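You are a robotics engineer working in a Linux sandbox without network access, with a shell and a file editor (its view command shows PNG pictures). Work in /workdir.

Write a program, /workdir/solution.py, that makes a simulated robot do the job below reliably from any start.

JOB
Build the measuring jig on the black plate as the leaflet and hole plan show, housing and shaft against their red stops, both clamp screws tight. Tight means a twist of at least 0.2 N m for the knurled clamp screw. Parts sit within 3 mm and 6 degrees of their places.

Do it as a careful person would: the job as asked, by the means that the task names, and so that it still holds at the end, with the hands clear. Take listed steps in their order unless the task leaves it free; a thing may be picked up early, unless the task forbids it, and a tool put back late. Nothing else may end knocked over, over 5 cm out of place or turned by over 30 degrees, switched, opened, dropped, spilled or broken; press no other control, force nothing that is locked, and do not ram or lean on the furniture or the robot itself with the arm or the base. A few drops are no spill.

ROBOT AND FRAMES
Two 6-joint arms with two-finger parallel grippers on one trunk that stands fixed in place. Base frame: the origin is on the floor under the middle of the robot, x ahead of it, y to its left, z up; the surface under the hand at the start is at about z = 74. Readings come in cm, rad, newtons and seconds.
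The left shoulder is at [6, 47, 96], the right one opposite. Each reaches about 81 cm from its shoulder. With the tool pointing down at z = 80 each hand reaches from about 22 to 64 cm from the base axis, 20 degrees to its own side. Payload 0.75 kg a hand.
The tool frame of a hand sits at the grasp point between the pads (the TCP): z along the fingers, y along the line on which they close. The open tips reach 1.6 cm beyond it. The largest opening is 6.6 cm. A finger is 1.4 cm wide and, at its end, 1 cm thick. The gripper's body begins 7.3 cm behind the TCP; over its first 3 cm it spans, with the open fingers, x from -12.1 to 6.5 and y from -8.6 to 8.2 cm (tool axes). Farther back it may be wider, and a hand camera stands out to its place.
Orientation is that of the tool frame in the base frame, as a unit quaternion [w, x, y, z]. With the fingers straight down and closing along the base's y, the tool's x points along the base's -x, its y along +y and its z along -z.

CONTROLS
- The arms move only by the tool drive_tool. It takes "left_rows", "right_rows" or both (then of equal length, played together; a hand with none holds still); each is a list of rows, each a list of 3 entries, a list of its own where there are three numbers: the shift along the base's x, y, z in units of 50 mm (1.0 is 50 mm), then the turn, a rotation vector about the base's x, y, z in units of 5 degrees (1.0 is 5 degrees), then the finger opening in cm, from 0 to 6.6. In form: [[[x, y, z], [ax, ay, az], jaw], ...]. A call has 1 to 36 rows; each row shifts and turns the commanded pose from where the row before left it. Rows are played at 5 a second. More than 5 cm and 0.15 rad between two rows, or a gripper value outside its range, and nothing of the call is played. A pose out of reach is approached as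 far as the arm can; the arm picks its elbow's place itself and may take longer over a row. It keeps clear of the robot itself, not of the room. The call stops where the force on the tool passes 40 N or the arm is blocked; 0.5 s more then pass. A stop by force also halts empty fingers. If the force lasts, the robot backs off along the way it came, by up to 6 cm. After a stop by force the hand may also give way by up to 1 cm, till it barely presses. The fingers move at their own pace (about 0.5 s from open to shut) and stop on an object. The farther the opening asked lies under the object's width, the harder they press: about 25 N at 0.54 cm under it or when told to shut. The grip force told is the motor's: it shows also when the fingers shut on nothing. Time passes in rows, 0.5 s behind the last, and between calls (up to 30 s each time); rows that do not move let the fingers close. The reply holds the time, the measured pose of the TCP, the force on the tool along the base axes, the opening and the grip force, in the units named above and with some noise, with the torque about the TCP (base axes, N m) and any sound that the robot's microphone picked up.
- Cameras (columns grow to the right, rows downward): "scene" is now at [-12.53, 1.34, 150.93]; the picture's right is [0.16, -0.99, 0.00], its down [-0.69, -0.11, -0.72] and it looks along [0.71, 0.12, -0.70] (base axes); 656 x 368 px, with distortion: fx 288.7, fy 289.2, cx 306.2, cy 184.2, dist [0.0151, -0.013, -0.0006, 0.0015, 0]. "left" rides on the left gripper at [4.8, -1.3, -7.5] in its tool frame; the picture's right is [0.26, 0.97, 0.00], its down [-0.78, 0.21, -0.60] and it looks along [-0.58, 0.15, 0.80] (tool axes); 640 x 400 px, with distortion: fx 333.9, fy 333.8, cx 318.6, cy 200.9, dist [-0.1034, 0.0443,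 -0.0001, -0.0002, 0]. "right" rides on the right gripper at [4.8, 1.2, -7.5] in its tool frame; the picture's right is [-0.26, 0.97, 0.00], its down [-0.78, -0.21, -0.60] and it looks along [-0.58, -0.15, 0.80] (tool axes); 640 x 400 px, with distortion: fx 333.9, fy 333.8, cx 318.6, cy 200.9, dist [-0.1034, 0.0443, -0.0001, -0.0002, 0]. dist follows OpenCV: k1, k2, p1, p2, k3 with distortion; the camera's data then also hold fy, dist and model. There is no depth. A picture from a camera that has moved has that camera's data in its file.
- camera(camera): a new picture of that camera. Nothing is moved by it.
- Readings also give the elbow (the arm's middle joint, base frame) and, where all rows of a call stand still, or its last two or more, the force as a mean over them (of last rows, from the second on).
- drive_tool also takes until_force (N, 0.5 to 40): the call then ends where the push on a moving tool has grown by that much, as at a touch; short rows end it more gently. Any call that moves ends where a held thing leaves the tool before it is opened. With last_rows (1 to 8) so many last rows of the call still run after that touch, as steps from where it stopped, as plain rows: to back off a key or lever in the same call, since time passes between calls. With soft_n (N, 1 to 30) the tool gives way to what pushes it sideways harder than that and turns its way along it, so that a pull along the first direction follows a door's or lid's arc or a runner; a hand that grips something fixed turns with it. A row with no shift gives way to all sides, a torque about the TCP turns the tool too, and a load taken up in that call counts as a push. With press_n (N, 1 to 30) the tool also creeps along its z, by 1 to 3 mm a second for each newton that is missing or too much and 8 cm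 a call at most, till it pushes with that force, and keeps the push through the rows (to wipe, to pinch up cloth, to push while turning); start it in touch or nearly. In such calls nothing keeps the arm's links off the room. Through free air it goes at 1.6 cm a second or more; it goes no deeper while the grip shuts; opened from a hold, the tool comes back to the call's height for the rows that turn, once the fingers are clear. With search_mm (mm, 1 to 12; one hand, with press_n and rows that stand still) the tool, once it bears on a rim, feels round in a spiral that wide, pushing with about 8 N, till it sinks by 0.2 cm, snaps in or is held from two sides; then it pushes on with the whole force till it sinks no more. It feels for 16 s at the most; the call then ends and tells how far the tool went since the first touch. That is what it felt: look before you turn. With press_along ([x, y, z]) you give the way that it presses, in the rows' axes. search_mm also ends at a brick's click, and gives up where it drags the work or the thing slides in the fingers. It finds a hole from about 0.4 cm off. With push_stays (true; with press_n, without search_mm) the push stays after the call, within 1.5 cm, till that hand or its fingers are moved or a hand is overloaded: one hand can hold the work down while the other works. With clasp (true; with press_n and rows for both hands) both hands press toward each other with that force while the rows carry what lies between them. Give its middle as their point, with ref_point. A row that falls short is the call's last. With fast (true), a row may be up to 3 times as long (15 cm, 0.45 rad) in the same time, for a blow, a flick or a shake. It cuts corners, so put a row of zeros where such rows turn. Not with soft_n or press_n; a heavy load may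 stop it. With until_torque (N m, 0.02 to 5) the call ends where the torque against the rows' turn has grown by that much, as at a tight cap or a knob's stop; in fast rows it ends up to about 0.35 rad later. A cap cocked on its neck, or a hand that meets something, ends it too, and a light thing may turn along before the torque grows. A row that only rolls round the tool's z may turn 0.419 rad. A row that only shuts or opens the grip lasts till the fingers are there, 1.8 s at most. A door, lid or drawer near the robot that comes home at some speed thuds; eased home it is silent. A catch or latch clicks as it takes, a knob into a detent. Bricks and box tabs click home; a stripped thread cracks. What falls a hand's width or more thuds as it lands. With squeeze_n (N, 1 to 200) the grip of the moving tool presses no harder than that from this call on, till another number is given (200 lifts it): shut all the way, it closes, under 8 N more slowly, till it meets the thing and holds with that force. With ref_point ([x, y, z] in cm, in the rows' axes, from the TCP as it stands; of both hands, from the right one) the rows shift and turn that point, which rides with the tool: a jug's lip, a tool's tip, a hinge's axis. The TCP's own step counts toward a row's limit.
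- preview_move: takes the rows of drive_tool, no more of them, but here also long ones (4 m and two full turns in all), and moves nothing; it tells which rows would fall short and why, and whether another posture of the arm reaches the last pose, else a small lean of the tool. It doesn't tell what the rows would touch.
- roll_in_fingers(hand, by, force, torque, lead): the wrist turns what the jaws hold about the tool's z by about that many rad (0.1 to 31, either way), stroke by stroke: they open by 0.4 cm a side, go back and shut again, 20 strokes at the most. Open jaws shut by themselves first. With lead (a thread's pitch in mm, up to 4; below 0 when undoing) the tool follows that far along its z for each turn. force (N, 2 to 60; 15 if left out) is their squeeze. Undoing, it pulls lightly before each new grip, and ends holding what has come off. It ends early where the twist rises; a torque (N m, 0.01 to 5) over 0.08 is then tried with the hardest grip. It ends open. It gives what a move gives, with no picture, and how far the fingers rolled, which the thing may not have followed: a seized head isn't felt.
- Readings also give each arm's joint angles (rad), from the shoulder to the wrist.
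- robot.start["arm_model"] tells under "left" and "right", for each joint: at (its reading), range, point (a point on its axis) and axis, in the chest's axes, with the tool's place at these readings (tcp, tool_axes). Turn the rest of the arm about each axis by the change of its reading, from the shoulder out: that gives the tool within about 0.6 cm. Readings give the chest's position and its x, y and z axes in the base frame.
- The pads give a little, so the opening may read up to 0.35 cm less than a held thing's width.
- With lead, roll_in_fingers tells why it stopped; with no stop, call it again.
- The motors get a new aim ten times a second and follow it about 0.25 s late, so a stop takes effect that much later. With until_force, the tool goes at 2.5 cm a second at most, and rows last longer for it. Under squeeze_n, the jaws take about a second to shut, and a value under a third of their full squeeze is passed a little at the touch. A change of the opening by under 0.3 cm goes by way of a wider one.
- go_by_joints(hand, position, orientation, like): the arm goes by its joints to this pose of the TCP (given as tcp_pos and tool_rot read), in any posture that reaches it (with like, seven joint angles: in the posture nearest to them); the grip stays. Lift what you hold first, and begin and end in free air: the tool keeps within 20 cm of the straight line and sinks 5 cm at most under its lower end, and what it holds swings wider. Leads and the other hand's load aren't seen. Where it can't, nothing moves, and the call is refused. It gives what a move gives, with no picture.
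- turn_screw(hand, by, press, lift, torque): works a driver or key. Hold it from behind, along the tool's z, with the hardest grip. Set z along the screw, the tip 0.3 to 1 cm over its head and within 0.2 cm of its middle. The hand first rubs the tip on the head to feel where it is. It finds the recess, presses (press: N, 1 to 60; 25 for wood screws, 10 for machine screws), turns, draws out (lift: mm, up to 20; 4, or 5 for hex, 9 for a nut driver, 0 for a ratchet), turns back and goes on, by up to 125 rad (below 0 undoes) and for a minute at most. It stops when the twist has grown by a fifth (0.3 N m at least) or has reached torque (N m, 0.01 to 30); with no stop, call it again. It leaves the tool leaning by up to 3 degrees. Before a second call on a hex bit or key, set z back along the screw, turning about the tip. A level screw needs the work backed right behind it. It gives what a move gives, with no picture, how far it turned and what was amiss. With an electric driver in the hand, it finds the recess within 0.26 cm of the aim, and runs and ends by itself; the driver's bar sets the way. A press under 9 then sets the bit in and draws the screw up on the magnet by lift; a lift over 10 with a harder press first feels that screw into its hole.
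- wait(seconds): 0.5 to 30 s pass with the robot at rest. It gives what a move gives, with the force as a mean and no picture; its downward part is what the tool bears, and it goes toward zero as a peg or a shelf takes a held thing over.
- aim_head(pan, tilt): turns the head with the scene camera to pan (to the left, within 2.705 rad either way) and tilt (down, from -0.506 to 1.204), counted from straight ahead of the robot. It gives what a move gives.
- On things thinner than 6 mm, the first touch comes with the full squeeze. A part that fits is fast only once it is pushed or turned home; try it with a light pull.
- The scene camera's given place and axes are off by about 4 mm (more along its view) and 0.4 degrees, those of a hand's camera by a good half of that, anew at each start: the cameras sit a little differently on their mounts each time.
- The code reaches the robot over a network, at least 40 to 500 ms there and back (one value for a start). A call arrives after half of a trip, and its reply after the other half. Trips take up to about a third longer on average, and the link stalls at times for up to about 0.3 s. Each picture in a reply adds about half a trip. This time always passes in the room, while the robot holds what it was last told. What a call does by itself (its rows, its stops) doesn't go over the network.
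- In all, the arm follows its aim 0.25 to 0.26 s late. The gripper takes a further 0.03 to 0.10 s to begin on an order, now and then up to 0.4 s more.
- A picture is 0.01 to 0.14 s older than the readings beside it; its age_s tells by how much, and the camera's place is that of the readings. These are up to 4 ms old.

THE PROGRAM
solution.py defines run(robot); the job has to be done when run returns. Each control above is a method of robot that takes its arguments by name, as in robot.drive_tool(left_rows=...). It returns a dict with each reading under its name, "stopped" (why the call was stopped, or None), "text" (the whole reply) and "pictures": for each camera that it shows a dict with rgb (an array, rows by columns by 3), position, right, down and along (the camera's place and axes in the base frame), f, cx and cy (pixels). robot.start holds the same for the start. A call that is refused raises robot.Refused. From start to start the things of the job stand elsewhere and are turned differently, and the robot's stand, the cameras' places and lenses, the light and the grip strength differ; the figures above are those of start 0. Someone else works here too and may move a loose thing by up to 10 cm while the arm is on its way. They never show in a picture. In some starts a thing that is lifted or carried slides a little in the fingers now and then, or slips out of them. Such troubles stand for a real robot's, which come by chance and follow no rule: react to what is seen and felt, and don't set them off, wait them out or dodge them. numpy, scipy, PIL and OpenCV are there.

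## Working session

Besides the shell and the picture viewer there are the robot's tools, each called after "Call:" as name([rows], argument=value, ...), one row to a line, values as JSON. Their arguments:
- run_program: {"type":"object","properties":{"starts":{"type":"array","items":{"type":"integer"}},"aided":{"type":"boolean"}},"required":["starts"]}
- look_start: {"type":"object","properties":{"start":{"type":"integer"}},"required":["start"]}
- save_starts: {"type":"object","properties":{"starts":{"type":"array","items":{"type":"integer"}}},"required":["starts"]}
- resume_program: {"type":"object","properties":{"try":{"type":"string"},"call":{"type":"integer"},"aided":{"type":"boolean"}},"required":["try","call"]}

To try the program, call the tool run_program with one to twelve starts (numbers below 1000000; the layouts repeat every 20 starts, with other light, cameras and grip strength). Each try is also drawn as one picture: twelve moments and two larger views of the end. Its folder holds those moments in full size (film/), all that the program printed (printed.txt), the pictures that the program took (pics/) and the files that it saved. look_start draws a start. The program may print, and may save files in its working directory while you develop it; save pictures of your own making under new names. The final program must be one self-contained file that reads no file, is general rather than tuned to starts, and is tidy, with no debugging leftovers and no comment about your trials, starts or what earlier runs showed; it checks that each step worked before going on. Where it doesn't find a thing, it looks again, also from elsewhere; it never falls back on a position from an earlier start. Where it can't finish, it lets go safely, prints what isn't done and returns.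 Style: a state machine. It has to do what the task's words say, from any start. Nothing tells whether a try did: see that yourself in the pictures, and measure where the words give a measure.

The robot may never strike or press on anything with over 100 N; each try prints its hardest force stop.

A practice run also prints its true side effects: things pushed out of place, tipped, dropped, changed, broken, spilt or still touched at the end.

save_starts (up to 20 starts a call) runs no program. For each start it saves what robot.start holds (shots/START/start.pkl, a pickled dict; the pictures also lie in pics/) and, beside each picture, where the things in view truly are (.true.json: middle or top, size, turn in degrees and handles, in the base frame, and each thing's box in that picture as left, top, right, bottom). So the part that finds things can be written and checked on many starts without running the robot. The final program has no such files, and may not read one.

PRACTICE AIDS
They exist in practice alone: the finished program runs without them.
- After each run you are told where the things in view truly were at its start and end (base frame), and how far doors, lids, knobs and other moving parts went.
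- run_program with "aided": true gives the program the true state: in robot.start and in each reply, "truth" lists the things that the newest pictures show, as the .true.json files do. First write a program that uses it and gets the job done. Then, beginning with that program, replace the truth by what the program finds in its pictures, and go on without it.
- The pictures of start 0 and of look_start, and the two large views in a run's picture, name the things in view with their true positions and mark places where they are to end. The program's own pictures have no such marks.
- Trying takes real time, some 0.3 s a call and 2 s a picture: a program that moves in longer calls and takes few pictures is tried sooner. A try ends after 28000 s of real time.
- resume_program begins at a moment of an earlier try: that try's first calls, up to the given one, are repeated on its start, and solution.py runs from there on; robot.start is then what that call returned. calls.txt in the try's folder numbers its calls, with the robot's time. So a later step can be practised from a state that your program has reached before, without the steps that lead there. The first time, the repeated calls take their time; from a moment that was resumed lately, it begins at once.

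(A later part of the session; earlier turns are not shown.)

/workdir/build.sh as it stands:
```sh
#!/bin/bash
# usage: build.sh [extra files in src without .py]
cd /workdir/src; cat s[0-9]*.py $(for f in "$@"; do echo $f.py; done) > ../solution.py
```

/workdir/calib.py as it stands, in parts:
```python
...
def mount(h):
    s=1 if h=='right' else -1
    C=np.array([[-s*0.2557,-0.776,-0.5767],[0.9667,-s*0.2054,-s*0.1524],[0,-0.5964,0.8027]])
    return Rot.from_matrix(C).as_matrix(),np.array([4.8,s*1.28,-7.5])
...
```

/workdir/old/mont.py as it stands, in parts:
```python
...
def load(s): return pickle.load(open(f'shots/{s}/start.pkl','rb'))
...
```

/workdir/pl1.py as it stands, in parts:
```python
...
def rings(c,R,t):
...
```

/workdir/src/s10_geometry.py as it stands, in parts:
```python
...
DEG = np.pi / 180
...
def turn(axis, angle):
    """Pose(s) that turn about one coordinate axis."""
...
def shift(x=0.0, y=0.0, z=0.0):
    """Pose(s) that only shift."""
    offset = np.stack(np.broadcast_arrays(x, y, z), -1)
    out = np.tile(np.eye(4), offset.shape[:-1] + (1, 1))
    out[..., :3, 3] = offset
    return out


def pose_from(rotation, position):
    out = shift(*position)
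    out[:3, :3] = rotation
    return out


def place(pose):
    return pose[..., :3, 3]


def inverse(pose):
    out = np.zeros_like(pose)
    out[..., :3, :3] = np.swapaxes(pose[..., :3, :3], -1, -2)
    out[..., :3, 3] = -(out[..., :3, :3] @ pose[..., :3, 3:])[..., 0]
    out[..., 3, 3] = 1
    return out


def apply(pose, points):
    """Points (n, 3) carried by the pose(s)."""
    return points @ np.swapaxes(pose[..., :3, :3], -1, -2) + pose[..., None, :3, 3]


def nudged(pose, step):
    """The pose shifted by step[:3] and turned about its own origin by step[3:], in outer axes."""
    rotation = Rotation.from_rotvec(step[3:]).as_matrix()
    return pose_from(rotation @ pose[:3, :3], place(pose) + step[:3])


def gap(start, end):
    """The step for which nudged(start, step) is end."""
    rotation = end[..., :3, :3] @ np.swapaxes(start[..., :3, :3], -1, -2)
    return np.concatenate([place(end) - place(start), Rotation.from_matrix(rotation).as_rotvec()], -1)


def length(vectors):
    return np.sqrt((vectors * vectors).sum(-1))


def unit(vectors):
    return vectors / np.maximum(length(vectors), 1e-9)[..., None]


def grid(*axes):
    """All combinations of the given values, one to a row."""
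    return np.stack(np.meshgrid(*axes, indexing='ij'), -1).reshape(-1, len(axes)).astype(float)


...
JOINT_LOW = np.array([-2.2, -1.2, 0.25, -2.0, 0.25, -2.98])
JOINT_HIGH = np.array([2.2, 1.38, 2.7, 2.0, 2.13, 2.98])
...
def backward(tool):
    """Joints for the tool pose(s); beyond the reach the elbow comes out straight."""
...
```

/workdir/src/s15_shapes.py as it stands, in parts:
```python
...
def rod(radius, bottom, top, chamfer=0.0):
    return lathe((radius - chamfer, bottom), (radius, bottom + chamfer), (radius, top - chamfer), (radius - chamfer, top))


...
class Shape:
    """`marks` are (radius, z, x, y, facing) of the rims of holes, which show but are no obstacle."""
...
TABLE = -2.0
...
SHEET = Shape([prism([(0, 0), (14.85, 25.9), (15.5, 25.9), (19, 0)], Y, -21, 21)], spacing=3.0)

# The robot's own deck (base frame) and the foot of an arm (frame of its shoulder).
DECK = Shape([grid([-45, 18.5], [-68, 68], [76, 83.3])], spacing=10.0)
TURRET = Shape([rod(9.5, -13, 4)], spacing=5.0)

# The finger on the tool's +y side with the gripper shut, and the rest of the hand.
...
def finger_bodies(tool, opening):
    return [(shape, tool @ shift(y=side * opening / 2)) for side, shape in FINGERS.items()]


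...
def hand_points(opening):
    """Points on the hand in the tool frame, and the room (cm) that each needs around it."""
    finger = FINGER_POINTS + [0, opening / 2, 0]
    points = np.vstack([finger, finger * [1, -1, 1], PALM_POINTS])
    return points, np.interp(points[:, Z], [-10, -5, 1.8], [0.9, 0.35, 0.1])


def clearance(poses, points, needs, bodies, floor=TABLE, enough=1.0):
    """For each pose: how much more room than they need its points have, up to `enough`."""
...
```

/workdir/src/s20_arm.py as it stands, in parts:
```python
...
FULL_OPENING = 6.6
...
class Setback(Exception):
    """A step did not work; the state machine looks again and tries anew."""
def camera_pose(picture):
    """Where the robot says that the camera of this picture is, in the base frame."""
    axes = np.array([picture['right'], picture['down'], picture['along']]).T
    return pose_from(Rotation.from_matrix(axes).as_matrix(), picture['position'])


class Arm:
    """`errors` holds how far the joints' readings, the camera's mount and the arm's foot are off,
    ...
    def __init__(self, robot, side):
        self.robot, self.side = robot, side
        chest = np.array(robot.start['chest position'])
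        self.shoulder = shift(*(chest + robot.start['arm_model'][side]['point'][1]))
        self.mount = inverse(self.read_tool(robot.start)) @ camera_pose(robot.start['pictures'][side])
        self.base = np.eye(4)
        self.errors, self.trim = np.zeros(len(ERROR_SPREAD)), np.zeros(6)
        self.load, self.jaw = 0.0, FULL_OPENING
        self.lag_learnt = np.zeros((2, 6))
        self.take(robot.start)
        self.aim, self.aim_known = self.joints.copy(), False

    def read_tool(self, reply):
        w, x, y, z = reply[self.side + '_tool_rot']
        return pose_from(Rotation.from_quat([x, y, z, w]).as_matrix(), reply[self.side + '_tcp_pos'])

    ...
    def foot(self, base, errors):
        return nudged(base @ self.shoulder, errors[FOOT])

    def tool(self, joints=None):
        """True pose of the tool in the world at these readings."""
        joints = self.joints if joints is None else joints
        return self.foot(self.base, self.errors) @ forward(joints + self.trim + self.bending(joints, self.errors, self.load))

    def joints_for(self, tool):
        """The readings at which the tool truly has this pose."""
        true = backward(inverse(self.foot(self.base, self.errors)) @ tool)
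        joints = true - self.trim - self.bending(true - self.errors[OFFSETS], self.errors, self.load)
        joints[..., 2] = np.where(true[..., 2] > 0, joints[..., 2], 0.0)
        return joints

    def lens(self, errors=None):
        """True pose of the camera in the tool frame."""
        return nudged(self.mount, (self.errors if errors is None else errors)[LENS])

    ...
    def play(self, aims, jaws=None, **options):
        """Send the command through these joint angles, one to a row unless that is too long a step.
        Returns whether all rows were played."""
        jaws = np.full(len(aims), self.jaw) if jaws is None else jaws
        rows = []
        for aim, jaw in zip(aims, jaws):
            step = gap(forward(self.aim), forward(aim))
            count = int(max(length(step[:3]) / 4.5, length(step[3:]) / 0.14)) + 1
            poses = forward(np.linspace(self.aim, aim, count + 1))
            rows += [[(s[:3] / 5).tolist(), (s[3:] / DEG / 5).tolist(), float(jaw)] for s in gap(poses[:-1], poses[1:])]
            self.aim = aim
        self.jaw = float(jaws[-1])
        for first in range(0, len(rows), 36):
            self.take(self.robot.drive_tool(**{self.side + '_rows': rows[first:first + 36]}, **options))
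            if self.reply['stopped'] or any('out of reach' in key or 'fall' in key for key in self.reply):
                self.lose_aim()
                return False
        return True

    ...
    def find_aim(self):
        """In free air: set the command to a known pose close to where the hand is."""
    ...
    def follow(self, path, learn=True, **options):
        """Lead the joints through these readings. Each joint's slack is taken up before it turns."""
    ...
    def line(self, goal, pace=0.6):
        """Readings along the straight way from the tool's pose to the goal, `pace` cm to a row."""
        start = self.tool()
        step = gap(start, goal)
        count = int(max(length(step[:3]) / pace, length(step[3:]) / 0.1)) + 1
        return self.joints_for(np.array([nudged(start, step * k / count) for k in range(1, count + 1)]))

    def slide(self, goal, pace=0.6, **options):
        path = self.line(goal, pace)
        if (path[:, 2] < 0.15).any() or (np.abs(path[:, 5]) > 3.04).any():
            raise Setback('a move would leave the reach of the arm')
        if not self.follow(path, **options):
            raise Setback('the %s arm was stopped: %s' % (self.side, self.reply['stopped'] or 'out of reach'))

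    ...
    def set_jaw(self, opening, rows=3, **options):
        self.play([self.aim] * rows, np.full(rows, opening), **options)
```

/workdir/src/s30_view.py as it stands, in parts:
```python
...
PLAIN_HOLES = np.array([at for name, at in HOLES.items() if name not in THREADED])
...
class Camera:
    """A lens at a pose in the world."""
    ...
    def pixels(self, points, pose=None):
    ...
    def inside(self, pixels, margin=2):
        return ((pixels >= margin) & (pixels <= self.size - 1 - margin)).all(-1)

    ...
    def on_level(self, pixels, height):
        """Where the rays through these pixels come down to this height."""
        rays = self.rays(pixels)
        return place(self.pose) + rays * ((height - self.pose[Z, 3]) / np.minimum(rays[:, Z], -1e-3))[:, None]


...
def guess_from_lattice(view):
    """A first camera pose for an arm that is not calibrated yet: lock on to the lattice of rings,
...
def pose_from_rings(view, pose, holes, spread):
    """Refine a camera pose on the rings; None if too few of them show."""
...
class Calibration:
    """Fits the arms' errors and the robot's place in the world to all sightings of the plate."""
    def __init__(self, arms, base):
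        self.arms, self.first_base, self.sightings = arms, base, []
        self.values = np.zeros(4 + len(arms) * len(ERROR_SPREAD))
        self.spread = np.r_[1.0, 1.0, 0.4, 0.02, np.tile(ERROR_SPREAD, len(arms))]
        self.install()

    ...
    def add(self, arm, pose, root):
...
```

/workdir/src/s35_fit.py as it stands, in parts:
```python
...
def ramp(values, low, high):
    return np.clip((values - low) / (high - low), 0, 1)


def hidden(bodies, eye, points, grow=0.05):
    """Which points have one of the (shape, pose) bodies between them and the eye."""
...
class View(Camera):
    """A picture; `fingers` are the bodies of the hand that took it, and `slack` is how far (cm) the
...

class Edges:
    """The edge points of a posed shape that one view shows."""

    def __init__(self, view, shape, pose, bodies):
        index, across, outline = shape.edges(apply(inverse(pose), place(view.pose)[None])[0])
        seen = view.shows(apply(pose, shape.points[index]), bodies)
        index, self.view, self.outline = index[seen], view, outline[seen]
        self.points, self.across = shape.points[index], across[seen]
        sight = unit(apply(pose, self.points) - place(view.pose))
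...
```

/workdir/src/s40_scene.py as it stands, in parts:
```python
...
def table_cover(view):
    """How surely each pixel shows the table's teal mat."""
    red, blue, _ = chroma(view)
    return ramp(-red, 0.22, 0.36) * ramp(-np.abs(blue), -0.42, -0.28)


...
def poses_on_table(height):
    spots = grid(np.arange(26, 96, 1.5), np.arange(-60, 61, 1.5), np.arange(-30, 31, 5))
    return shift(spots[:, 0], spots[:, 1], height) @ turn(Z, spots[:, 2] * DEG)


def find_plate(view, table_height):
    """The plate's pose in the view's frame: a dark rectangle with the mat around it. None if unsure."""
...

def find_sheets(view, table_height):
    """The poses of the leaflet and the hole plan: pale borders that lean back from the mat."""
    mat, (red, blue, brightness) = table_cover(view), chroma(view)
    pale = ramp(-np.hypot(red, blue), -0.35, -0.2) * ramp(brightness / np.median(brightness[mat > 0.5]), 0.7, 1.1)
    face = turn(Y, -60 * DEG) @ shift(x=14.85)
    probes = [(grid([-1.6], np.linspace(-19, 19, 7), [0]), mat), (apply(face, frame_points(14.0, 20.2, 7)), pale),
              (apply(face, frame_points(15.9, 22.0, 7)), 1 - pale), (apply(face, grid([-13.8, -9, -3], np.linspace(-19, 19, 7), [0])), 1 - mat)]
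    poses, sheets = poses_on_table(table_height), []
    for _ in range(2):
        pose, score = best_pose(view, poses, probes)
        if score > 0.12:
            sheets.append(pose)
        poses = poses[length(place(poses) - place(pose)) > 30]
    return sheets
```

```bash
cd /workdir && python3 - <<'E'
s=open('/workdir/src/s15_shapes.py').read()
s=s.replace('''# The robot's own deck (base frame) and the foot of an arm (frame of its shoulder).
DECK = Shape([grid([-45, 18.5], [-68, 68], [76, 83.3])], spacing=10.0)
TURRET = Shape([rod(9.5, -13, 4)], spacing=5.0)
''','''# The robot's own deck (base frame); the foot of an arm and a parked arm (frame of its shoulder).
DECK = Shape([grid([-45, 18.5], [-68, 68], [76, 83.3])], spacing=10.0)
TURRET = Shape([rod(9.5, -13, 4)], spacing=5.0)
PARKED_ARM = Shape([grid([-10, 37], [-10, 10], [-4, 36])], spacing=10.0)
''')
open('/workdir/src/s15_shapes.py','w').write(s)
s=open('/workdir/src/s40_scene.py').read()
s=s.replace('''def find_sheets(view, table_height):
    """The poses of the leaflet and the hole plan: pale borders that lean back from the mat."""''','''def find_sheets(view, plate):
    """The poses of the leaflet and the hole plan: pale borders that lean back behind the plate."""''')
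s=s.replace('''    poses, sheets = poses_on_table(table_height), []
''','''    poses, sheets = poses_on_table(plate[Z, 3] + TABLE), []
    poses = poses[poses[:, X, 3] > plate[X, 3] + 6]
''').replace("if score > 0.12:","if score > 0.25:")
s+='''

def mat_outline(views):
    """Corners (x, y) of the mat, as far as the views show it."""
    points = []
    for view in views:
        cover = cv2.morphologyEx((table_cover(view)[::2, ::2] > 0.5).astype(np.uint8), cv2.MORPH_OPEN, np.ones((5, 5)))
        count, labels, stats, _ = cv2.connectedComponentsWithStats(cover)
        if count > 1:
            large = 1 + np.nonzero(stats[1:, cv2.CC_STAT_AREA] > 0.2 * stats[1:, cv2.CC_STAT_AREA].max())[0]
            rows, columns = np.nonzero(np.isin(labels, large)[::3, ::3])
            points.append(view.on_level(6 * np.c_[columns, rows], TABLE)[:, :2])
    points = np.vstack(points)
    points = points[length(points) < 95]
    return points[ConvexHull(points).vertices]
'''
open('/workdir/src/s40_scene.py','w').write(s)
s=open('/workdir/src/s35_fit.py').read()
s=s.replace('''class Edges:''','''class HandView(View):
    """A picture from a hand's camera. It follows later changes of the arm's calibration."""

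    def __init__(self, arm):
        self.picture = arm.robot.camera(camera=arm.side)['pictures'][arm.side]
        arm.joints = backward(inverse(arm.shoulder) @ camera_pose(self.picture) @ inverse(arm.mount))
        self.arm, self.joints, self.opening = arm, arm.joints, arm.opening
        super().__init__(self.picture, np.eye(4))
        self.update()

    def update(self):
        self.tool = self.arm.tool(self.joints)
        self.pose, self.fingers = self.tool @ self.arm.lens(), finger_bodies(self.tool, self.opening)


class Edges:''')
open('/workdir/src/s35_fit.py','w').write(s)
s=open('/workdir/src/s30_view.py').read()
s=s.replace("np.r_[1.0, 1.0, 0.4, 0.02,","np.r_[1.5, 1.5, 0.4, 0.04,")
open('/workdir/src/s30_view.py','w').write(s)
E
cat > src/s50_cell.py <<'E'


# ---------------------------------------------------------------------------------------------
# The robot among the things: safe ways and good places to look from
# ---------------------------------------------------------------------------------------------

TABLE_HEIGHT = 74.0
SKY = 7.0
PARKED = np.array([0.0, -0.15, 2.1, 0.0, 1.19, 0.0])
FINGERS_DOWN = turn(Y, np.pi)


def headings():
    """Orientations of the tool to look with, for an arm that reaches out along x."""
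    angles = np.vstack([grid([0], [0], np.arange(0, 360, 40)),
                        grid([0, -50, 50, -100, 100], [22, 42], np.arange(0, 360, 40))]) * DEG
    return turn(Z, angles[:, 0]) @ turn(Y, -angles[:, 1]) @ FINGERS_DOWN @ turn(Z, angles[:, 2] + angles[:, 0])


HEADINGS = headings()


def within_limits(joints, margin=0.0):
    return ((joints >= JOINT_LOW + margin) & (joints <= JOINT_HIGH - margin)).all(-1)


def joint_path(arm, stations):
    """Readings from one station to the next, a row apart; slower toward the end."""
    path = []
    for start, end in zip(stations[:-1], stations[1:]):
        probe = arm.tool(np.linspace(start, end, 6))
        steps = gap(probe[:-1], probe[1:])
        count = max(length(steps[:, :3]).sum() / 3.8, length(steps[:, 3:]).sum() / 0.125, np.abs(end - start).max() / 0.15)
        path += list(np.linspace(start, end, int(count) + 2)[1:])
    before = path[-2] if len(path) > 1 else stations[0]
    return np.array(path[:-1] + [0.3 * before + 0.7 * path[-1], path[-1]])


class Cell:
    """Only one arm is out at a time; the other is parked over its own side of the table."""

    def __init__(self, robot):
        self.robot = robot
        self.arms = [Arm(robot, side) for side in ('left', 'right')]
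        for arm in self.arms:
            arm.base = shift(z=TABLE - TABLE_HEIGHT)
        self.calibration, self.working = None, None
        self.sheets, self.mat, self.things, self.views = [], None, [], []

    def walls(self, arm):
        """What stands higher than the work."""
        bodies = [(SHEET, pose) for pose in self.sheets] + [(DECK, arm.base)]
        bodies += [(TURRET, arm.base @ one.shoulder) for one in self.arms]
        return bodies + [(PARKED_ARM, arm.base @ one.shoulder) for one in self.arms if one is not arm]

    def outline(self, arm):
        """Points of the hand and of what it holds, and the room that they need."""
        points, needs = hand_points(arm.opening)
        if arm.held is None:
            return points, needs
        skin = apply(arm.grip, arm.held.shape.skin[::3])
        return np.vstack([points, skin]), np.r_[needs, np.full(len(skin), 0.1)]

    def rise(self, arm):
        """Lift the hand above the work: straight up, or else from the shoulder."""
        missing = SKY - apply(arm.tool(), self.outline(arm)[0])[:, Z].min()
        if missing > 1.5:
            path = arm.line(shift(z=missing) @ arm.tool(), 1.5)
            if not within_limits(path, -0.08).all():
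                path = np.linspace(arm.joints, arm.joints - [0, missing / 40, 0, 0, 0, 0], len(path) + 1)[1:]
            arm.follow(path, learn=False)

    def travel(self, arm, goal):
        """Go to these readings through the free air above the work."""
        if self.working not in (None, arm):
            self.park(self.working)
        self.working = arm
        self.rise(arm)
        if not arm.aim_known:
            arm.find_aim()
        points, needs = self.outline(arm)
        ends = np.array([arm.joints, goal])
        raised, folded = ends - [0, 0.17, 0, 0, 0, 0], ends.copy()
        folded[:, 1:3] = PARKED[1:3] - [0.1, 0.2]
        ways = []
        for vias in ([], raised[:1], raised[1:], raised, folded[:1], folded[1:], folded):
            path = joint_path(arm, [ends[0], *vias, goal])
            room = clearance(arm.tool(np.vstack([ends[0], path])), points, needs + 1.5, self.walls(arm), SKY - 2.5)
            ways.append((min(room.min() - min(room[0], room[-1], 0) + 0.4, 0), -len(ways), path))
            if ways[-1][0] == 0:
                break
        shortfall, _, path = max(ways, key=lambda way: way[:2])
        if shortfall < -1.2:
            raise Setback('no free way for the %s arm' % arm.side)
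        if not arm.follow(path):
            raise Setback('the %s arm was stopped: %s' % (arm.side, arm.reply['stopped'] or 'out of reach'))

    def park(self, arm):
        self.working = arm
        arm.trim = np.zeros(6)
        self.travel(arm, PARKED)
        self.working = None

    def draw_back(self):
        """From the start poses: fold each arm toward its own shoulder first, then swing it out."""
        for arm in self.arms:
            arm.find_aim()
            arm.follow(joint_path(arm, [arm.joints, np.r_[arm.joints[0], PARKED[1:]] - [0, 0.05, 0.1, 0, 0, 0]]), learn=False)
        for arm in self.arms:
            self.park(arm)

    def find_work(self):
        """Find the plate, the sheets and the mat with the head camera, and make the plate the world."""
        for pan, tilt in ((0, 0.8), (0.3, 0.72), (-0.3, 0.72), (0, 0.6), (0, 0.95)):
            self.robot.aim_head(pan=pan, tilt=tilt)
            picture = self.robot.camera(camera='scene')['pictures']['scene']
            view = View(picture, camera_pose(picture))
            plate = find_plate(view, TABLE_HEIGHT)
            if plate is not None:
                self.calibration = Calibration(self.arms, inverse(plate))
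                self.sheets = [inverse(plate) @ sheet for sheet in find_sheets(view, plate)]
                view.pose = inverse(plate) @ view.pose
                self.mat, self.head_view = mat_outline([view]), view
                if len(self.sheets) == 2:
                    return
        raise Setback('the plate and its sheets do not show')

    def viewpoints(self, arm, targets, distance, margin=0.0):
        """Readings from which the hand's camera looks down at one of the targets from about that far."""
        away = targets - place(arm.foot(arm.base, arm.errors))
        tools = (turn(Z, np.arctan2(away[:, Y], away[:, X]))[:, None] @ HEADINGS).reshape(-1, 4, 4)
        cameras = tools @ arm.lens()
        along = cameras[:, :3, Z]
        tools[:, :3, 3] = np.repeat(targets, len(HEADINGS), 0) - distance * along - place(cameras)
        points, needs = (values[::4] for values in hand_points(FULL_OPENING))
        lowest = tools[:, Z, 3] + (tools[:, Z, :3] @ points.T).min(1)
        tools[:, :3, 3] += along * (np.maximum(SKY + margin - lowest, 0) / np.minimum(along[:, Z], -0.1))[:, None]
        joints = arm.joints_for(tools)
        good = within_limits(joints, 0.1) & (along[:, Z] < -0.55)
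        good[good] = clearance(tools[good], points, needs + 2 + margin, self.walls(arm), TABLE - 5) > 0
        return joints[good]

    def sights(self, arm, joints, spots):
        """For each posture and spot: how well the spot shows, and the direction to it."""
        tools = arm.tool(joints)
        local = apply(inverse(tools), spots)
        camera = Camera(self.robot.start['pictures'][arm.side], arm.lens())
        seen = camera.inside(camera.pixels(local), 25)
        seen[seen] = ~hidden(finger_bodies(np.eye(4), FULL_OPENING), place(camera.pose), local[seen], 0.3)
        sight = spots - place(tools @ camera.pose)[:, None]
        return seen * np.minimum((22 / length(sight)) ** 2, 1.5) * ramp(-unit(sight)[..., Z], 0.35, 0.65), unit(sight)

    def look_from(self, arm, joints):
        self.travel(arm, joints)
        arm.set_jaw(FULL_OPENING, 1 if arm.opening > FULL_OPENING - 0.3 else 4)
        return HandView(arm)

    def sight_plate(self, view):
        """Add the view to the calibration if it shows the plate's rings."""
        settled = self.calibration.count(view.arm) >= 3
        guess = view.pose if settled else guess_from_lattice(view)
        found = None if guess is None else pose_from_rings(view, guess, PLAIN_HOLES, (1.0, 0.05))
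        if found is not None and found[2] >= 8:
            self.calibration.add(view.arm, *found[:2])
            for one in self.views + [view]:
                one.update()

    def calibrate(self, arm, wanted=5):
        """Look at the plate from postures that differ as much as they can."""
        taken = []
        while self.calibration.count(arm) < wanted:
            if len(taken) == 3 * wanted:
                raise Setback('the %s camera does not find the holes of the plate' % arm.side)
            rough = self.calibration.count(arm) < 2
            joints = self.viewpoints(arm, grid([-2, 2], [-4, 0, 4], [0]), 25 if rough else 20, 6 if rough else 1)
            quality = self.sights(arm, joints, PLAIN_HOLES)[0].sum(1)
            merit = np.minimum(quality / quality.max(), 1.0 if rough else 0.65) * 6 - 0.25 * length(joints - arm.joints)
            if taken:
                merit += np.minimum(length((joints[:, None] - taken) * [2, 2, 2, 1.5, 1.5, 0.7]).min(1), 2.0)
            taken.append(joints[merit.argmax()])
            view = self.look_from(arm, taken[-1])
            self.sight_plate(view)
            self.views.append(view)

    def plan_views(self, spots, count, earlier=(), arms=None, distance=27.0):
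        """The (arm, readings) that add most to what the earlier views show of these spots."""
        targets = spots[np.unique((spots / 11).round(), axis=0, return_index=True)[1]] if len(spots) > 30 else spots.mean(0)[None]
        choices = [(arm, self.viewpoints(arm, targets, distance)) for arm in arms or self.arms]
        choices = [(arm, joints) for arm, joints in choices if len(joints)]
        if not choices:
            raise Setback('there is no place to look from')
        weights, ways = map(np.concatenate, zip(*[self.sights(arm, joints, spots) for arm, joints in choices]))
        choices = [(arm, one) for arm, joints in choices for one in joints]
        ease = np.array([(1.0 if self.working in (None, arm) else 0.8) / (1 + 0.03 * np.abs(one[3:] - PARKED[3:]).sum())
                         for arm, one in choices])
        known = np.tile(0.08 * np.eye(3), (len(spots), 1, 1))

        def learn(weight, way):
            known[:] += weight[:, None, None] * (np.eye(3) - way[:, :, None] * way[:, None, :])

        for view in earlier:
            learn(*[values[0] for values in self.sights(view.arm, view.joints[None], spots)])
        chosen = []
        for _ in range(count):
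            doubt = np.linalg.inv(known)
            gains = np.log1p(weights * (np.trace(doubt, 0, 1, 2) - np.einsum('csi,sij,csj->cs', ways, doubt, ways, optimize=True)))
            best = (gains.sum(1) * ease).argmax()
            learn(weights[best], ways[best])
            chosen.append(choices[best])
        return sorted(chosen, key=lambda choice: (choice[0] is not self.working, choice[0].side, abs(choice[1][0])))

    def mat_spots(self, step=4.0):
        """Points over the mat, a little beyond its seen edges, that lie before the sheets and in reach."""
        spots = grid(np.arange(-40, 50, step), np.arange(-80, 80, step), [TABLE + 1])
        planes = ConvexHull(self.mat).equations
        good = (spots[:, :2] @ planes[:, :2].T + planes[:, 2]).max(1) < 1
        good &= np.min([length(spots - place(arm.base @ arm.shoulder)) for arm in self.arms], 0) < 78
        for sheet in self.sheets:
            local = apply(inverse(sheet), spots)
            good &= (local[:, X] < -1) | ((np.abs(local[:, Y]) > 22) & (local[:, X] < 4))
        return spots[good]
E
sed -i 's/        self.load, self.jaw = 0.0, FULL_OPENING/        self.load, self.jaw = 0.0, FULL_OPENING\n        self.held, self.grip = None, None/' src/s20_arm.py
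cat > src/x10.py <<'E'
np.set_printoptions(precision=2,suppress=True,linewidth=200)
def freeze(cell,name='cell.pkl'):
    class Fake: pass
    keep=cell.robot; import types
    fake=types.SimpleNamespace(start=keep.start)
    D=dict(start=keep.start,sheets=cell.sheets,mat=cell.mat,head=(cell.head_view.rgb,cell.head_view.pose),
           arms={a.side:(a.base,a.errors) for a in cell.arms},views=[(v.arm.side,v.picture,v.joints,v.opening) for v in cell.views])
    pickle.dump(D,open(name,'wb'))
def run(robot):
    t=time.process_time(); cell=Cell(robot); cell.draw_back(); cell.find_work()
    for a in cell.arms: cell.calibrate(a)
    n=len(cell.views); t1=time.process_time()-t
    for a,q in cell.plan_views(cell.mat_spots(),12,cell.views):
        v=cell.look_from(a,q); cell.sight_plate(v); cell.views.append(v)
    cell.park(cell.working)
    print(n,[cell.calibration.count(a) for a in cell.arms],place(inverse(a.base)),'cpu %.0f %.0f'%(t1,time.process_time()-t)); freeze(cell)
E
cat > fake.py <<'E'
# offline stand-in for the robot: ideal joints, blank pictures
from dv import *
class Fake:
    Refused=RuntimeError
    def __init__(s,start):
        s.start=start; s.reply=dict(start); s.reply['stopped']=None; s.calls=0; s.rows=0
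        s.cmd={k:Arm.read_tool(type('a',(),dict(side=k)),start) for k in('left','right')}
        s.mount={k:inverse(s.cmd[k])@camera_pose(start['pictures'][k]) for k in s.cmd}
    def out(s):
        s.calls+=1
        for k,T in s.cmd.items():
            x,y,z,w=Rotation.from_matrix(T[:3,:3]).as_quat(); s.reply[k+'_tcp_pos']=place(T).tolist(); s.reply[k+'_tool_rot']=[w,x,y,z]
        return dict(s.reply)
    def drive_tool(s,**kw):
        for k in s.cmd:
            for a,b,j in kw.get(k+'_rows',[]):
                assert length(np.array(a))<=1 and length(np.array(b))*5*DEG<=.15,(a,b); s.rows+=1
                s.cmd[k]=nudged(s.cmd[k],np.r_[np.array(a)*5,np.array(b)*5*DEG]); s.reply[k+'_opening']=j
        return s.out()
    def go_by_joints(s,hand,position,orientation,like):
        w,x,y,z=orientation; s.cmd[hand]=pose_from(Rotation.from_quat([x,y,z,w]).as_matrix(),position); return s.out()
    def aim_head(s,**kw): return s.out()
    def camera(s,camera):
        p=dict(s.start['pictures'][camera])
        if camera!='scene':
            C=s.cmd[camera]@s.mount[camera]; p.update(position=place(C),right=C[:3,0],down=C[:3,1],along=C[:3,2])
        return dict(pictures={camera:p})
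Arm.lag=lambda s,j,w: np.zeros(6)
E
cat > t.py <<'E'
from fake import *
r=Fake(pickle.load(open('shots/0/start.pkl','rb'))); c=Cell(r); t=time.time(); c.draw_back(); c.find_work(); print(time.time()-t,r.rows)
def sp(v): c.calibration.sightings.append((v.arm,))
c.sight_plate=sp
for a in c.arms: c.calibrate(a)
for v in c.views: print(v.joints,place(v.pose),v.pose[:3,2],place(v.tool))
print(time.time()-t,r.rows); S=c.mat_spots(); print(len(S),S.min(0),S.max(0))
for a,q in c.plan_views(S,12,c.views):
    v=c.look_from(a,q); print(a.side,v.joints,place(v.pose),v.pose[:3,2],r.rows)
print(time.time()-t,r.rows)
E
python3 t.py
```

```text
0.7993829250335693 37
[-0.62  0.82  1.09 -0.78  1.01 -1.51] [-0.56  2.26 24.86] [-0.06 -0.09 -0.99] [-1.12  0.95 15.99]
[-0.8   1.06  0.54 -0.31  1.31 -2.  ] [-1.37 -6.35 24.17] [-0.03  0.25 -0.97] [-1.63 -4.55 15.38]
[-0.86  0.86  1.2   0.03  0.35 -2.83] [-0.13 -3.42 19.88] [ 0.11 -0.03 -0.99] [ 1.13 -4.07 11.01]
[-1.09  0.82  1.15  0.35  1.37 -0.39] [-18.78   4.66  17.73] [ 0.69 -0.03 -0.73] [-12.91   4.72  10.94]
[-1.03  0.56  1.75  1.05  0.76  0.4 ] [-11.65  15.36  17.82] [ 0.42 -0.49 -0.77] [-7.63 11.37 10.85]
[0.71 1.03 0.71 0.71 1.12 1.66] [-0.11 -1.97 24.85] [-0.08  0.08 -0.99] [-0.92 -0.81 15.94]
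[ 0.94  0.76  1.2  -0.03  0.45  2.83] [-4.45 -1.28 24.85] [ 0.1   0.05 -0.99] [-3.37 -0.39 15.93]
[ 1.16  0.84  1.11 -0.4   1.05  0.43] [-18.49  -7.72  16.05] [ 0.72  0.41 -0.56] [-12.16  -4.28  10.62]
[ 1.19  1.26  0.43 -0.65  1.79 -0.43] [-14.17  -7.02  18.39] [ 0.55  0.14 -0.83] [-9.19 -6.26 10.9 ]
[ 0.64  1.2   0.42  0.35  1.69 -0.97] [  2.46 -17.94  17.47] [-0.18  0.71 -0.69] [  0.75 -11.91  10.97]
1.495981216430664 225
357 [-24. -60.  -1.] [24. 68. -1.]
right [-0.15  0.72  1.17  0.38  1.09  2.45] [ 18.75 -52.37  23.38] [-0.4   0.16 -0.9 ] 264
right [-0.31  0.1   2.12  0.35  1.16 -0.56] [-17.32 -54.23  21.65] [ 0.49  0.23 -0.84] 291
right [ 0.34  0.35  1.82  0.2   0.61 -2.54] [  2.92 -38.53  20.68] [-0.26  0.54 -0.8 ] 318
right [0.43 1.05 0.59 0.   1.5  2.23] [ 14.73 -21.4   20.69] [-0.25 -0.54 -0.8 ] 359
right [0.51 0.07 2.12 0.   0.95 0.11] [-19.75 -39.25  20.69] [ 0.58  0.12 -0.8 ] 381
right [ 0.58  0.91  0.79 -0.33  1.22 -2.64] [ 15.24 -21.91  24.93] [-0.27 -0.08 -0.96] 409
right [1.17 0.53 1.5  0.   1.11 0.07] [-25.99 -16.59  20.69] [ 0.37  0.47 -0.8 ] 432
left [ 0.29  0.79  1.19 -0.81  1.06 -2.04] [13.12 51.74 22.77] [-0.19 -0.43 -0.88] 474
left [ 0.31  0.79  1.06 -0.37  1.41 -1.91] [ 9.13 52.74 22.58] [-0.49 -0.03 -0.87] 483
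left [-0.37  0.28  1.87  0.    1.   -0.97] [-13.74  27.17  20.67] [ 0.36  0.48 -0.8 ] 501
left [-0.48  0.18  1.99 -0.    0.97 -0.09] [-20.06  29.19  20.67] [ 0.59 -0.04 -0.8 ] 513
left [ 0.55  0.26  1.95 -0.23  0.59  2.61] [-12.17  65.85  20.69] [ 0.3  -0.51 -0.8 ] 535
6.4845030307769775 535
```

```bash
cd /workdir && ./build.sh x10
```

```text
(no output)
```

Call:
run_program(starts=[1,2,6,11,16,17], aided=true)

```text
start 1: the program crashed; ended at 0 s after 0 calls; force stops 0; side effects: none; picture: runs/011_start1/film.png
truly, at the start (base frame, cm): blue rest post middle [60.6, 19.9, 75.6], turned 148.0 degrees; blue rest post middle [59.6, 26.8, 75.6], turned -171.0 degrees; blue rest post middle [31.5, 16.8, 75.6], turned -78.0 degrees; red stop pin middle [37.6, 35.0, 77.7], turned -90.0 degrees; red stop pin middle [43.2, 29.6, 77.7], turned -82.0 degrees; red stop pin middle [48.8, 40.4, 77.7], turned -74.0 degrees; red stop pin middle [54.4, 35.0, 77.7], turned -66.0 degrees; green heel post middle [28.6, 23.7, 76.5], turned -26.0 degrees; green heel post middle [34.8, 49.9, 76.5], turned 123.0 degrees; steel vee block middle [32.1, 13.0, 76.1], turned 17.0 degrees; steel vee block middle [58.4, 2.5, 75.4], turned -145.0 degrees; white reference ball middle [31.8, 39.7, 77.3], turned -37.0 degrees; aluminium bearing housing middle [33.8, -19.3, 75.4], turned -73.0 degrees; brass shaft middle [38.0, -34.5, 75.2], turned 119.0 degrees; yellow clamp strap middle [32.6, 5.9, 74.5], turned 140.0 degrees; yellow clamp strap middle [59.2, 7.9, 74.5], turned -117.0 degrees
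truly, at the end (base frame, cm): blue rest post middle [60.6, 19.9, 75.6], turned 148.0 degrees; blue rest post middle [59.6, 26.8, 75.6], turned -171.0 degrees; blue rest post middle [31.5, 16.8, 75.6], turned -78.0 degrees; red stop pin middle [37.6, 35.0, 77.7], turned -90.0 degrees; red stop pin middle [43.2, 29.6, 77.7], turned -82.0 degrees; red stop pin middle [48.8, 40.4, 77.7], turned -74.0 degrees; red stop pin middle [54.4, 35.0, 77.7], turned -66.0 degrees; green heel post middle [28.6, 23.7, 76.5], turned -26.0 degrees; green heel post middle [34.8, 49.9, 76.5], turned 123.0 degrees; steel vee block middle [32.1, 13.0, 76.1], turned 17.0 degrees; steel vee block middle [58.4, 2.5, 75.4], turned -145.0 degrees; white reference ball middle [31.8, 39.7, 77.3], turned -37.0 degrees; aluminium bearing housing middle [33.8, -19.3, 75.4], turned -73.0 degrees; brass shaft middle [38.0, -34.5, 75.2], turned 119.0 degrees; yellow clamp strap middle [32.6, 5.9, 74.5], turned 140.0 degrees; yellow clamp strap middle [59.2, 7.9, 74.5], turned -117.0 degrees
Traceback (most recent call last):
  File "solution.py", line 1109, in run
    t=time.process_time(); cell=Cell(robot); cell.draw_back(); cell.find_work()
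      ^^^^
NameError: name 'time' is not defined. Did you forget to import 'time'?

start 2: the program crashed; ended at 0 s after 0 calls; force stops 0; side effects: none; picture: runs/011_start2/film.png
truly, at the start (base frame, cm): blue rest post middle [57.8, 41.9, 75.6], turned -165.0 degrees; blue rest post middle [53.9, 34.2, 75.3], turned -13.0 degrees; blue rest post middle [39.5, 4.8, 75.6], turned -10.0 degrees; red stop pin middle [47.6, 25.0, 77.7], turned -90.0 degrees; red stop pin middle [53.2, 19.6, 77.7], turned -82.0 degrees; red stop pin middle [58.8, 30.4, 77.7], turned -74.0 degrees; red stop pin middle [64.4, 25.0, 77.7], turned -66.0 degrees; green heel post middle [63.2, 37.2, 76.5], turned -120.0 degrees; green heel post middle [43.3, 9.7, 76.5], turned -175.0 degrees; steel vee block middle [42.4, 25.7, 76.1], turned -40.0 degrees; steel vee block middle [66.9, 13.3, 74.7], turned 17.0 degrees; white reference ball middle [49.8, 40.5, 77.3], turned -137.0 degrees; aluminium bearing housing middle [45.6, -29.1, 75.4], turned 22.0 degrees; brass shaft middle [51.0, -51.0, 75.2], turned -97.0 degrees; yellow clamp strap middle [72.4, -47.0, 74.5], turned 103.0 degrees; yellow clamp strap middle [41.5, -16.8, 74.5], turned -41.0 degrees
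truly, at the end (base frame, cm): blue rest post middle [57.8, 41.9, 75.6], turned -165.0 degrees; blue rest post middle [53.9, 34.2, 75.3], turned -13.0 degrees; blue rest post middle [39.5, 4.8, 75.6], turned -10.0 degrees; red stop pin middle [47.6, 25.0, 77.7], turned -90.0 degrees; red stop pin middle [53.2, 19.6, 77.7], turned -82.0 degrees; red stop pin middle [58.8, 30.4, 77.7], turned -74.0 degrees; red stop pin middle [64.4, 25.0, 77.7], turned -66.0 degrees; green heel post middle [63.2, 37.2, 76.5], turned -120.0 degrees; green heel post middle [43.3, 9.7, 76.5], turned -175.0 degrees; steel vee block middle [42.4, 25.7, 76.1], turned -40.0 degrees; steel vee block middle [66.9, 13.3, 74.7], turned 17.0 degrees; white reference ball middle [49.8, 40.5, 77.3], turned -137.0 degrees; aluminium bearing housing middle [45.6, -29.1, 75.4], turned 22.0 degrees; brass shaft middle [51.0, -51.0, 75.2], turned -97.0 degrees; yellow clamp strap middle [72.4, -47.0, 74.5], turned 103.0 degrees; yellow clamp strap middle [41.5, -16.8, 74.5], turned -41.0 degrees
Traceback (most recent call last):
  File "solution.py", line 1109, in run
    t=time.process_time(); cell=Cell(robot); cell.draw_back(); cell.find_work()
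      ^^^^
NameError: name 'time' is not defined. Did you forget to import 'time'?

start 6: the program crashed; ended at 0 s after 0 calls; force stops 0; side effects: none; picture: runs/011_start6/film.png
truly, at the start (base frame, cm): blue rest post middle [36.7, 11.0, 75.6], turned 32.0 degrees; blue rest post middle [39.2, 18.8, 75.6], turned -16.0 degrees; blue rest post middle [39.7, 41.5, 75.6], turned -60.0 degrees; red stop pin middle [42.6, 30.0, 77.7], turned -90.0 degrees; red stop pin middle [48.2, 24.6, 77.7], turned -82.0 degrees; red stop pin middle [53.8, 35.4, 77.7], turned -74.0 degrees; red stop pin middle [59.4, 30.0, 77.7], turned -66.0 degrees; green heel post middle [67.0, 33.5, 76.5], turned 44.0 degrees; green heel post middle [57.0, 12.0, 77.3], turned -119.0 degrees; steel vee block middle [35.0, 19.5, 76.1], turned -167.0 degrees; steel vee block middle [57.0, 43.0, 76.1], turned 126.0 degrees; white reference ball middle [54.4, 19.3, 74.9], turned 112.0 degrees; aluminium bearing housing middle [38.4, -26.3, 75.4], turned 143.0 degrees; brass shaft middle [50.3, -36.2, 75.5], turned -9.0 degrees; yellow clamp strap middle [57.9, -48.7, 74.5], turned 71.0 degrees; yellow clamp strap middle [64.8, -7.0, 74.5], turned 138.0 degrees
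truly, at the end (base frame, cm): blue rest post middle [36.7, 11.0, 75.6], turned 32.0 degrees; blue rest post middle [39.2, 18.8, 75.6], turned -16.0 degrees; blue rest post middle [39.7, 41.5, 75.6], turned -60.0 degrees; red stop pin middle [42.6, 30.0, 77.7], turned -90.0 degrees; red stop pin middle [48.2, 24.6, 77.7], turned -82.0 degrees; red stop pin middle [53.8, 35.4, 77.7], turned -74.0 degrees; red stop pin middle [59.4, 30.0, 77.7], turned -66.0 degrees; green heel post middle [67.0, 33.5, 76.5], turned 44.0 degrees; green heel post middle [57.0, 12.0, 77.3], turned -119.0 degrees; steel vee block middle [35.0, 19.5, 76.1], turned -167.0 degrees; steel vee block middle [57.0, 43.0, 76.1], turned 126.0 degrees; white reference ball middle [54.4, 19.3, 74.9], turned 112.0 degrees; aluminium bearing housing middle [38.4, -26.3, 75.4], turned 143.0 degrees; brass shaft middle [50.3, -36.2, 75.5], turned -9.0 degrees; yellow clamp strap middle [57.9, -48.7, 74.5], turned 71.0 degrees; yellow clamp strap middle [64.8, -7.0, 74.5], turned 138.0 degrees
Traceback (most recent call last):
  File "solution.py", line 1109, in run
    t=time.process_time(); cell=Cell(robot); cell.draw_back(); cell.find_work()
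      ^^^^
NameError: name 'time' is not defined. Did you forget to import 'time'?

start 11: the program crashed; ended at 0 s after 0 calls; force stops 0; side effects: none; picture: runs/011_start11/film.png
truly, at the start (base frame, cm): blue rest post middle [54.4, 36.3, 75.6], turned -65.0 degrees; blue rest post middle [58.9, 45.2, 75.6], turned 167.0 degrees; blue rest post middle [24.4, 58.3, 75.6], turned -69.0 degrees; red stop pin middle [32.6, 50.0, 77.7], turned -90.0 degrees; red stop pin middle [38.2, 44.6, 77.7], turned -82.0 degrees; red stop pin middle [43.8, 55.4, 77.7], turned -74.0 degrees; red stop pin middle [49.4, 50.0, 77.7], turned -66.0 degrees; green heel post middle [50.1, 29.9, 76.5], turned 31.0 degrees; green heel post middle [29.1, 20.9, 76.5], turned -7.0 degrees; steel vee block middle [28.9, 53.1, 76.1], turned -59.0 degrees; steel vee block middle [56.3, 23.7, 76.1], turned 79.0 degrees; white reference ball middle [24.1, 30.3, 77.3], turned 69.0 degrees; aluminium bearing housing middle [32.5, -11.4, 75.4], turned -2.0 degrees; brass shaft middle [51.1, -24.9, 75.2], turned -81.0 degrees; yellow clamp strap middle [25.3, -0.7, 74.5], turned -71.0 degrees; yellow clamp strap middle [43.9, -3.7, 74.5], turned -20.0 degrees
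truly, at the end (base frame, cm): blue rest post middle [54.4, 36.3, 75.6], turned -65.0 degrees; blue rest post middle [58.9, 45.2, 75.6], turned 167.0 degrees; blue rest post middle [24.4, 58.3, 75.6], turned -69.0 degrees; red stop pin middle [32.6, 50.0, 77.7], turned -90.0 degrees; red stop pin middle [38.2, 44.6, 77.7], turned -82.0 degrees; red stop pin middle [43.8, 55.4, 77.7], turned -74.0 degrees; red stop pin middle [49.4, 50.0, 77.7], turned -66.0 degrees; green heel post middle [50.1, 29.9, 76.5], turned 31.0 degrees; green heel post middle [29.1, 20.9, 76.5], turned -7.0 degrees; steel vee block middle [28.9, 53.1, 76.1], turned -59.0 degrees; steel vee block middle [56.3, 23.7, 76.1], turned 79.0 degrees; white reference ball middle [24.1, 30.3, 77.3], turned 69.0 degrees; aluminium bearing housing middle [32.5, -11.4, 75.4], turned -2.0 degrees; brass shaft middle [51.1, -24.9, 75.2], turned -81.0 degrees; yellow clamp strap middle [25.3, -0.7, 74.5], turned -71.0 degrees; yellow clamp strap middle [43.9, -3.7, 74.5], turned -20.0 degrees
Traceback (most recent call last):
  File "solution.py", line 1109, in run
    t=time.process_time(); cell=Cell(robot); cell.draw_back(); cell.find_work()
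      ^^^^
NameError: name 'time' is not defined. Did you forget to import 'time'?

start 16: the program crashed; ended at 0 s after 0 calls; force stops 0; side effects: none; picture: runs/011_start16/film.png
truly, at the start (base frame, cm): blue rest post middle [53.4, 36.9, 75.6], turned 141.0 degrees; blue rest post middle [48.8, 13.0, 75.6], turned 77.0 degrees; blue rest post middle [39.8, 47.2, 75.6], turned -53.0 degrees; red stop pin middle [27.6, 35.0, 77.7], turned -90.0 degrees; red stop pin middle [33.2, 29.6, 77.7], turned -82.0 degrees; red stop pin middle [38.8, 40.4, 77.7], turned -74.0 degrees; red stop pin middle [44.4, 35.0, 77.7], turned -66.0 degrees; green heel post middle [24.8, 12.0, 76.5], turned -98.0 degrees; green heel post middle [23.6, 16.5, 76.5], turned -83.0 degrees; steel vee block middle [52.3, 19.8, 76.1], turned -85.0 degrees; steel vee block middle [21.7, 34.9, 76.1], turned -150.0 degrees; white reference ball middle [23.5, 49.0, 77.3], turned 102.0 degrees; aluminium bearing housing middle [23.7, -27.9, 75.4], turned -54.0 degrees; brass shaft middle [42.9, -43.6, 75.2], turned -56.0 degrees; yellow clamp strap middle [55.1, -12.2, 74.5], turned 131.0 degrees; yellow clamp strap middle [35.7, -18.6, 74.5], turned -131.0 degrees
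truly, at the end (base frame, cm): blue rest post middle [53.4, 36.9, 75.6], turned 141.0 degrees; blue rest post middle [48.8, 13.0, 75.6], turned 77.0 degrees; blue rest post middle [39.8, 47.2, 75.6], turned -53.0 degrees; red stop pin middle [27.6, 35.0, 77.7], turned -90.0 degrees; red stop pin middle [33.2, 29.6, 77.7], turned -82.0 degrees; red stop pin middle [38.8, 40.4, 77.7], turned -74.0 degrees; red stop pin middle [44.4, 35.0, 77.7], turned -66.0 degrees; green heel post middle [24.8, 12.0, 76.5], turned -98.0 degrees; green heel post middle [23.6, 16.5, 76.5], turned -83.0 degrees; steel vee block middle [52.3, 19.8, 76.1], turned -85.0 degrees; steel vee block middle [21.7, 34.9, 76.1], turned -150.0 degrees; white reference ball middle [23.5, 49.0, 77.3], turned 102.0 degrees; aluminium bearing housing middle [23.7, -27.9, 75.4], turned -54.0 degrees; brass shaft middle [42.9, -43.6, 75.2], turned -56.0 degrees; yellow clamp strap middle [55.1, -12.2, 74.5], turned 131.0 degrees; yellow clamp strap middle [35.7, -18.6, 74.5], turned -131.0 degrees
Traceback (most recent call last):
  File "solution.py", line 1109, in run
    t=time.process_time(); cell=Cell(robot); cell.draw_back(); cell.find_work()
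      ^^^^
NameError: name 'time' is not defined. Did you forget to import 'time'?

start 17: the program crashed; ended at 0 s after 0 calls; force stops 0; side effects: none; picture: runs/011_start17/film.png
truly, at the start (base frame, cm): blue rest post middle [42.4, 54.8, 75.6], turned 54.0 degrees; blue rest post middle [59.3, 13.2, 75.6], turned 179.0 degrees; blue rest post middle [25.3, 15.0, 75.6], turned -171.0 degrees; red stop pin middle [32.6, 40.0, 77.7], turned -90.0 degrees; red stop pin middle [38.2, 34.6, 77.7], turned -82.0 degrees; red stop pin middle [43.8, 45.4, 77.7], turned -74.0 degrees; red stop pin middle [49.4, 40.0, 77.7], turned -66.0 degrees; green heel post middle [26.5, 28.8, 76.5], turned -26.0 degrees; green heel post middle [55.2, 7.5, 76.5], turned -174.0 degrees; steel vee block middle [36.2, 53.9, 76.1], turned 97.0 degrees; steel vee block middle [26.1, 54.5, 76.1], turned 117.0 degrees; white reference ball middle [25.0, 46.3, 77.3], turned 95.0 degrees; aluminium bearing housing middle [29.0, -17.5, 75.4], turned -63.0 degrees; brass shaft middle [38.1, -39.6, 75.2], turned -104.0 degrees; yellow clamp strap middle [63.1, -6.6, 74.5], turned -105.0 degrees; yellow clamp strap middle [45.1, -19.6, 74.5], turned 82.0 degrees
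truly, at the end (base frame, cm): blue rest post middle [42.4, 54.8, 75.6], turned 54.0 degrees; blue rest post middle [59.3, 13.2, 75.6], turned 179.0 degrees; blue rest post middle [25.3, 15.0, 75.6], turned -171.0 degrees; red stop pin middle [32.6, 40.0, 77.7], turned -90.0 degrees; red stop pin middle [38.2, 34.6, 77.7], turned -82.0 degrees; red stop pin middle [43.8, 45.4, 77.7], turned -74.0 degrees; red stop pin middle [49.4, 40.0, 77.7], turned -66.0 degrees; green heel post middle [26.5, 28.8, 76.5], turned -26.0 degrees; green heel post middle [55.2, 7.5, 76.5], turned -174.0 degrees; steel vee block middle [36.2, 53.9, 76.1], turned 97.0 degrees; steel vee block middle [26.1, 54.5, 76.1], turned 117.0 degrees; white reference ball middle [25.0, 46.3, 77.3], turned 95.0 degrees; aluminium bearing housing middle [29.0, -17.5, 75.4], turned -63.0 degrees; brass shaft middle [38.1, -39.6, 75.2], turned -104.0 degrees; yellow clamp strap middle [63.1, -6.6, 74.5], turned -105.0 degrees; yellow clamp strap middle [45.1, -19.6, 74.5], turned 82.0 degrees
Traceback (most recent call last):
  File "solution.py", line 1109, in run
    t=time.process_time(); cell=Cell(robot); cell.draw_back(); cell.find_work()
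      ^^^^
NameError: name 'time' is not defined. Did you forget to import 'time'?
```

```bash
cd /workdir && cat > lint.py <<'E'
import dis,builtins,sys,ast
src=open('/workdir/solution.py').read(); code=compile(src,'solution.py','exec'); ns={}; exec(code,ns)
used=set()
def walk(c):
    for i in dis.get_instructions(c):
        if i.opname in('LOAD_GLOBAL','LOAD_NAME'):
            used.add(i.argval)
            if i.opname=='LOAD_GLOBAL' and i.argval not in ns and not hasattr(builtins,i.argval): print('UNDEFINED',i.argval,'in',c.co_name)
    for k in c.co_consts:
        if hasattr(k,'co_code'): walk(k)
walk(code)
T=ast.parse(src); stored={n.attr for n in ast.walk(T) if isinstance(n,ast.Attribute) and isinstance(n.ctx,ast.Store)}|{n.name for n in ast.walk(T) if isinstance(n,ast.FunctionDef)}|{t.id for c in ast.walk(T) if isinstance(c,ast.ClassDef) for n in c.body if isinstance(n,(ast.Assign,ast.AnnAssign)) for t in ast.walk(n) if isinstance(t,ast.Name)}
for n in ast.walk(T):
    if isinstance(n,ast.Attribute) and isinstance(n.value,ast.Name) and n.value.id in('self','arm','cell','part','kind','thing','view','job') and n.attr not in stored: print('UNKNOWN ATTR',n.value.id,n.attr,n.lineno)
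if len(sys.argv)>1:
    attrs={n.attr for n in ast.walk(T) if isinstance(n,ast.Attribute) and isinstance(n.ctx,ast.Load)}
    print('unused',[k for k in ns if k not in used and not k.startswith('__')],[k for k in stored if k not in attrs and k not in used and not k.startswith('__')])
E
cat > build.sh <<'E'
#!/bin/bash
# usage: build.sh [extra files in src without .py]
cd /workdir/src; cat s[0-9]*.py $(for f in "$@"; do echo $f.py; done) > ../solution.py; cd ..; python3 lint.py
E
sed -i '1i import time,pickle' src/x10.py; ./build.sh x10
cat > t.py <<'E'
from fake import *
import runpy,os
os.chdir('/tmp'); ns={}; exec(open('/workdir/solution.py').read(),ns); ns['Arm'].lag=lambda s,j,w: np.zeros(6)
ns['Cell'].sight_plate=lambda c,v: c.calibration.sightings.append((v.arm,))
ns['run'](Fake(pickle.load(open('/workdir/shots/0/start.pkl','rb'))))
E
python3 t.py
```

```text
10 [10, 12] [46.21  3.28 76.  ] cpu 2 8
```

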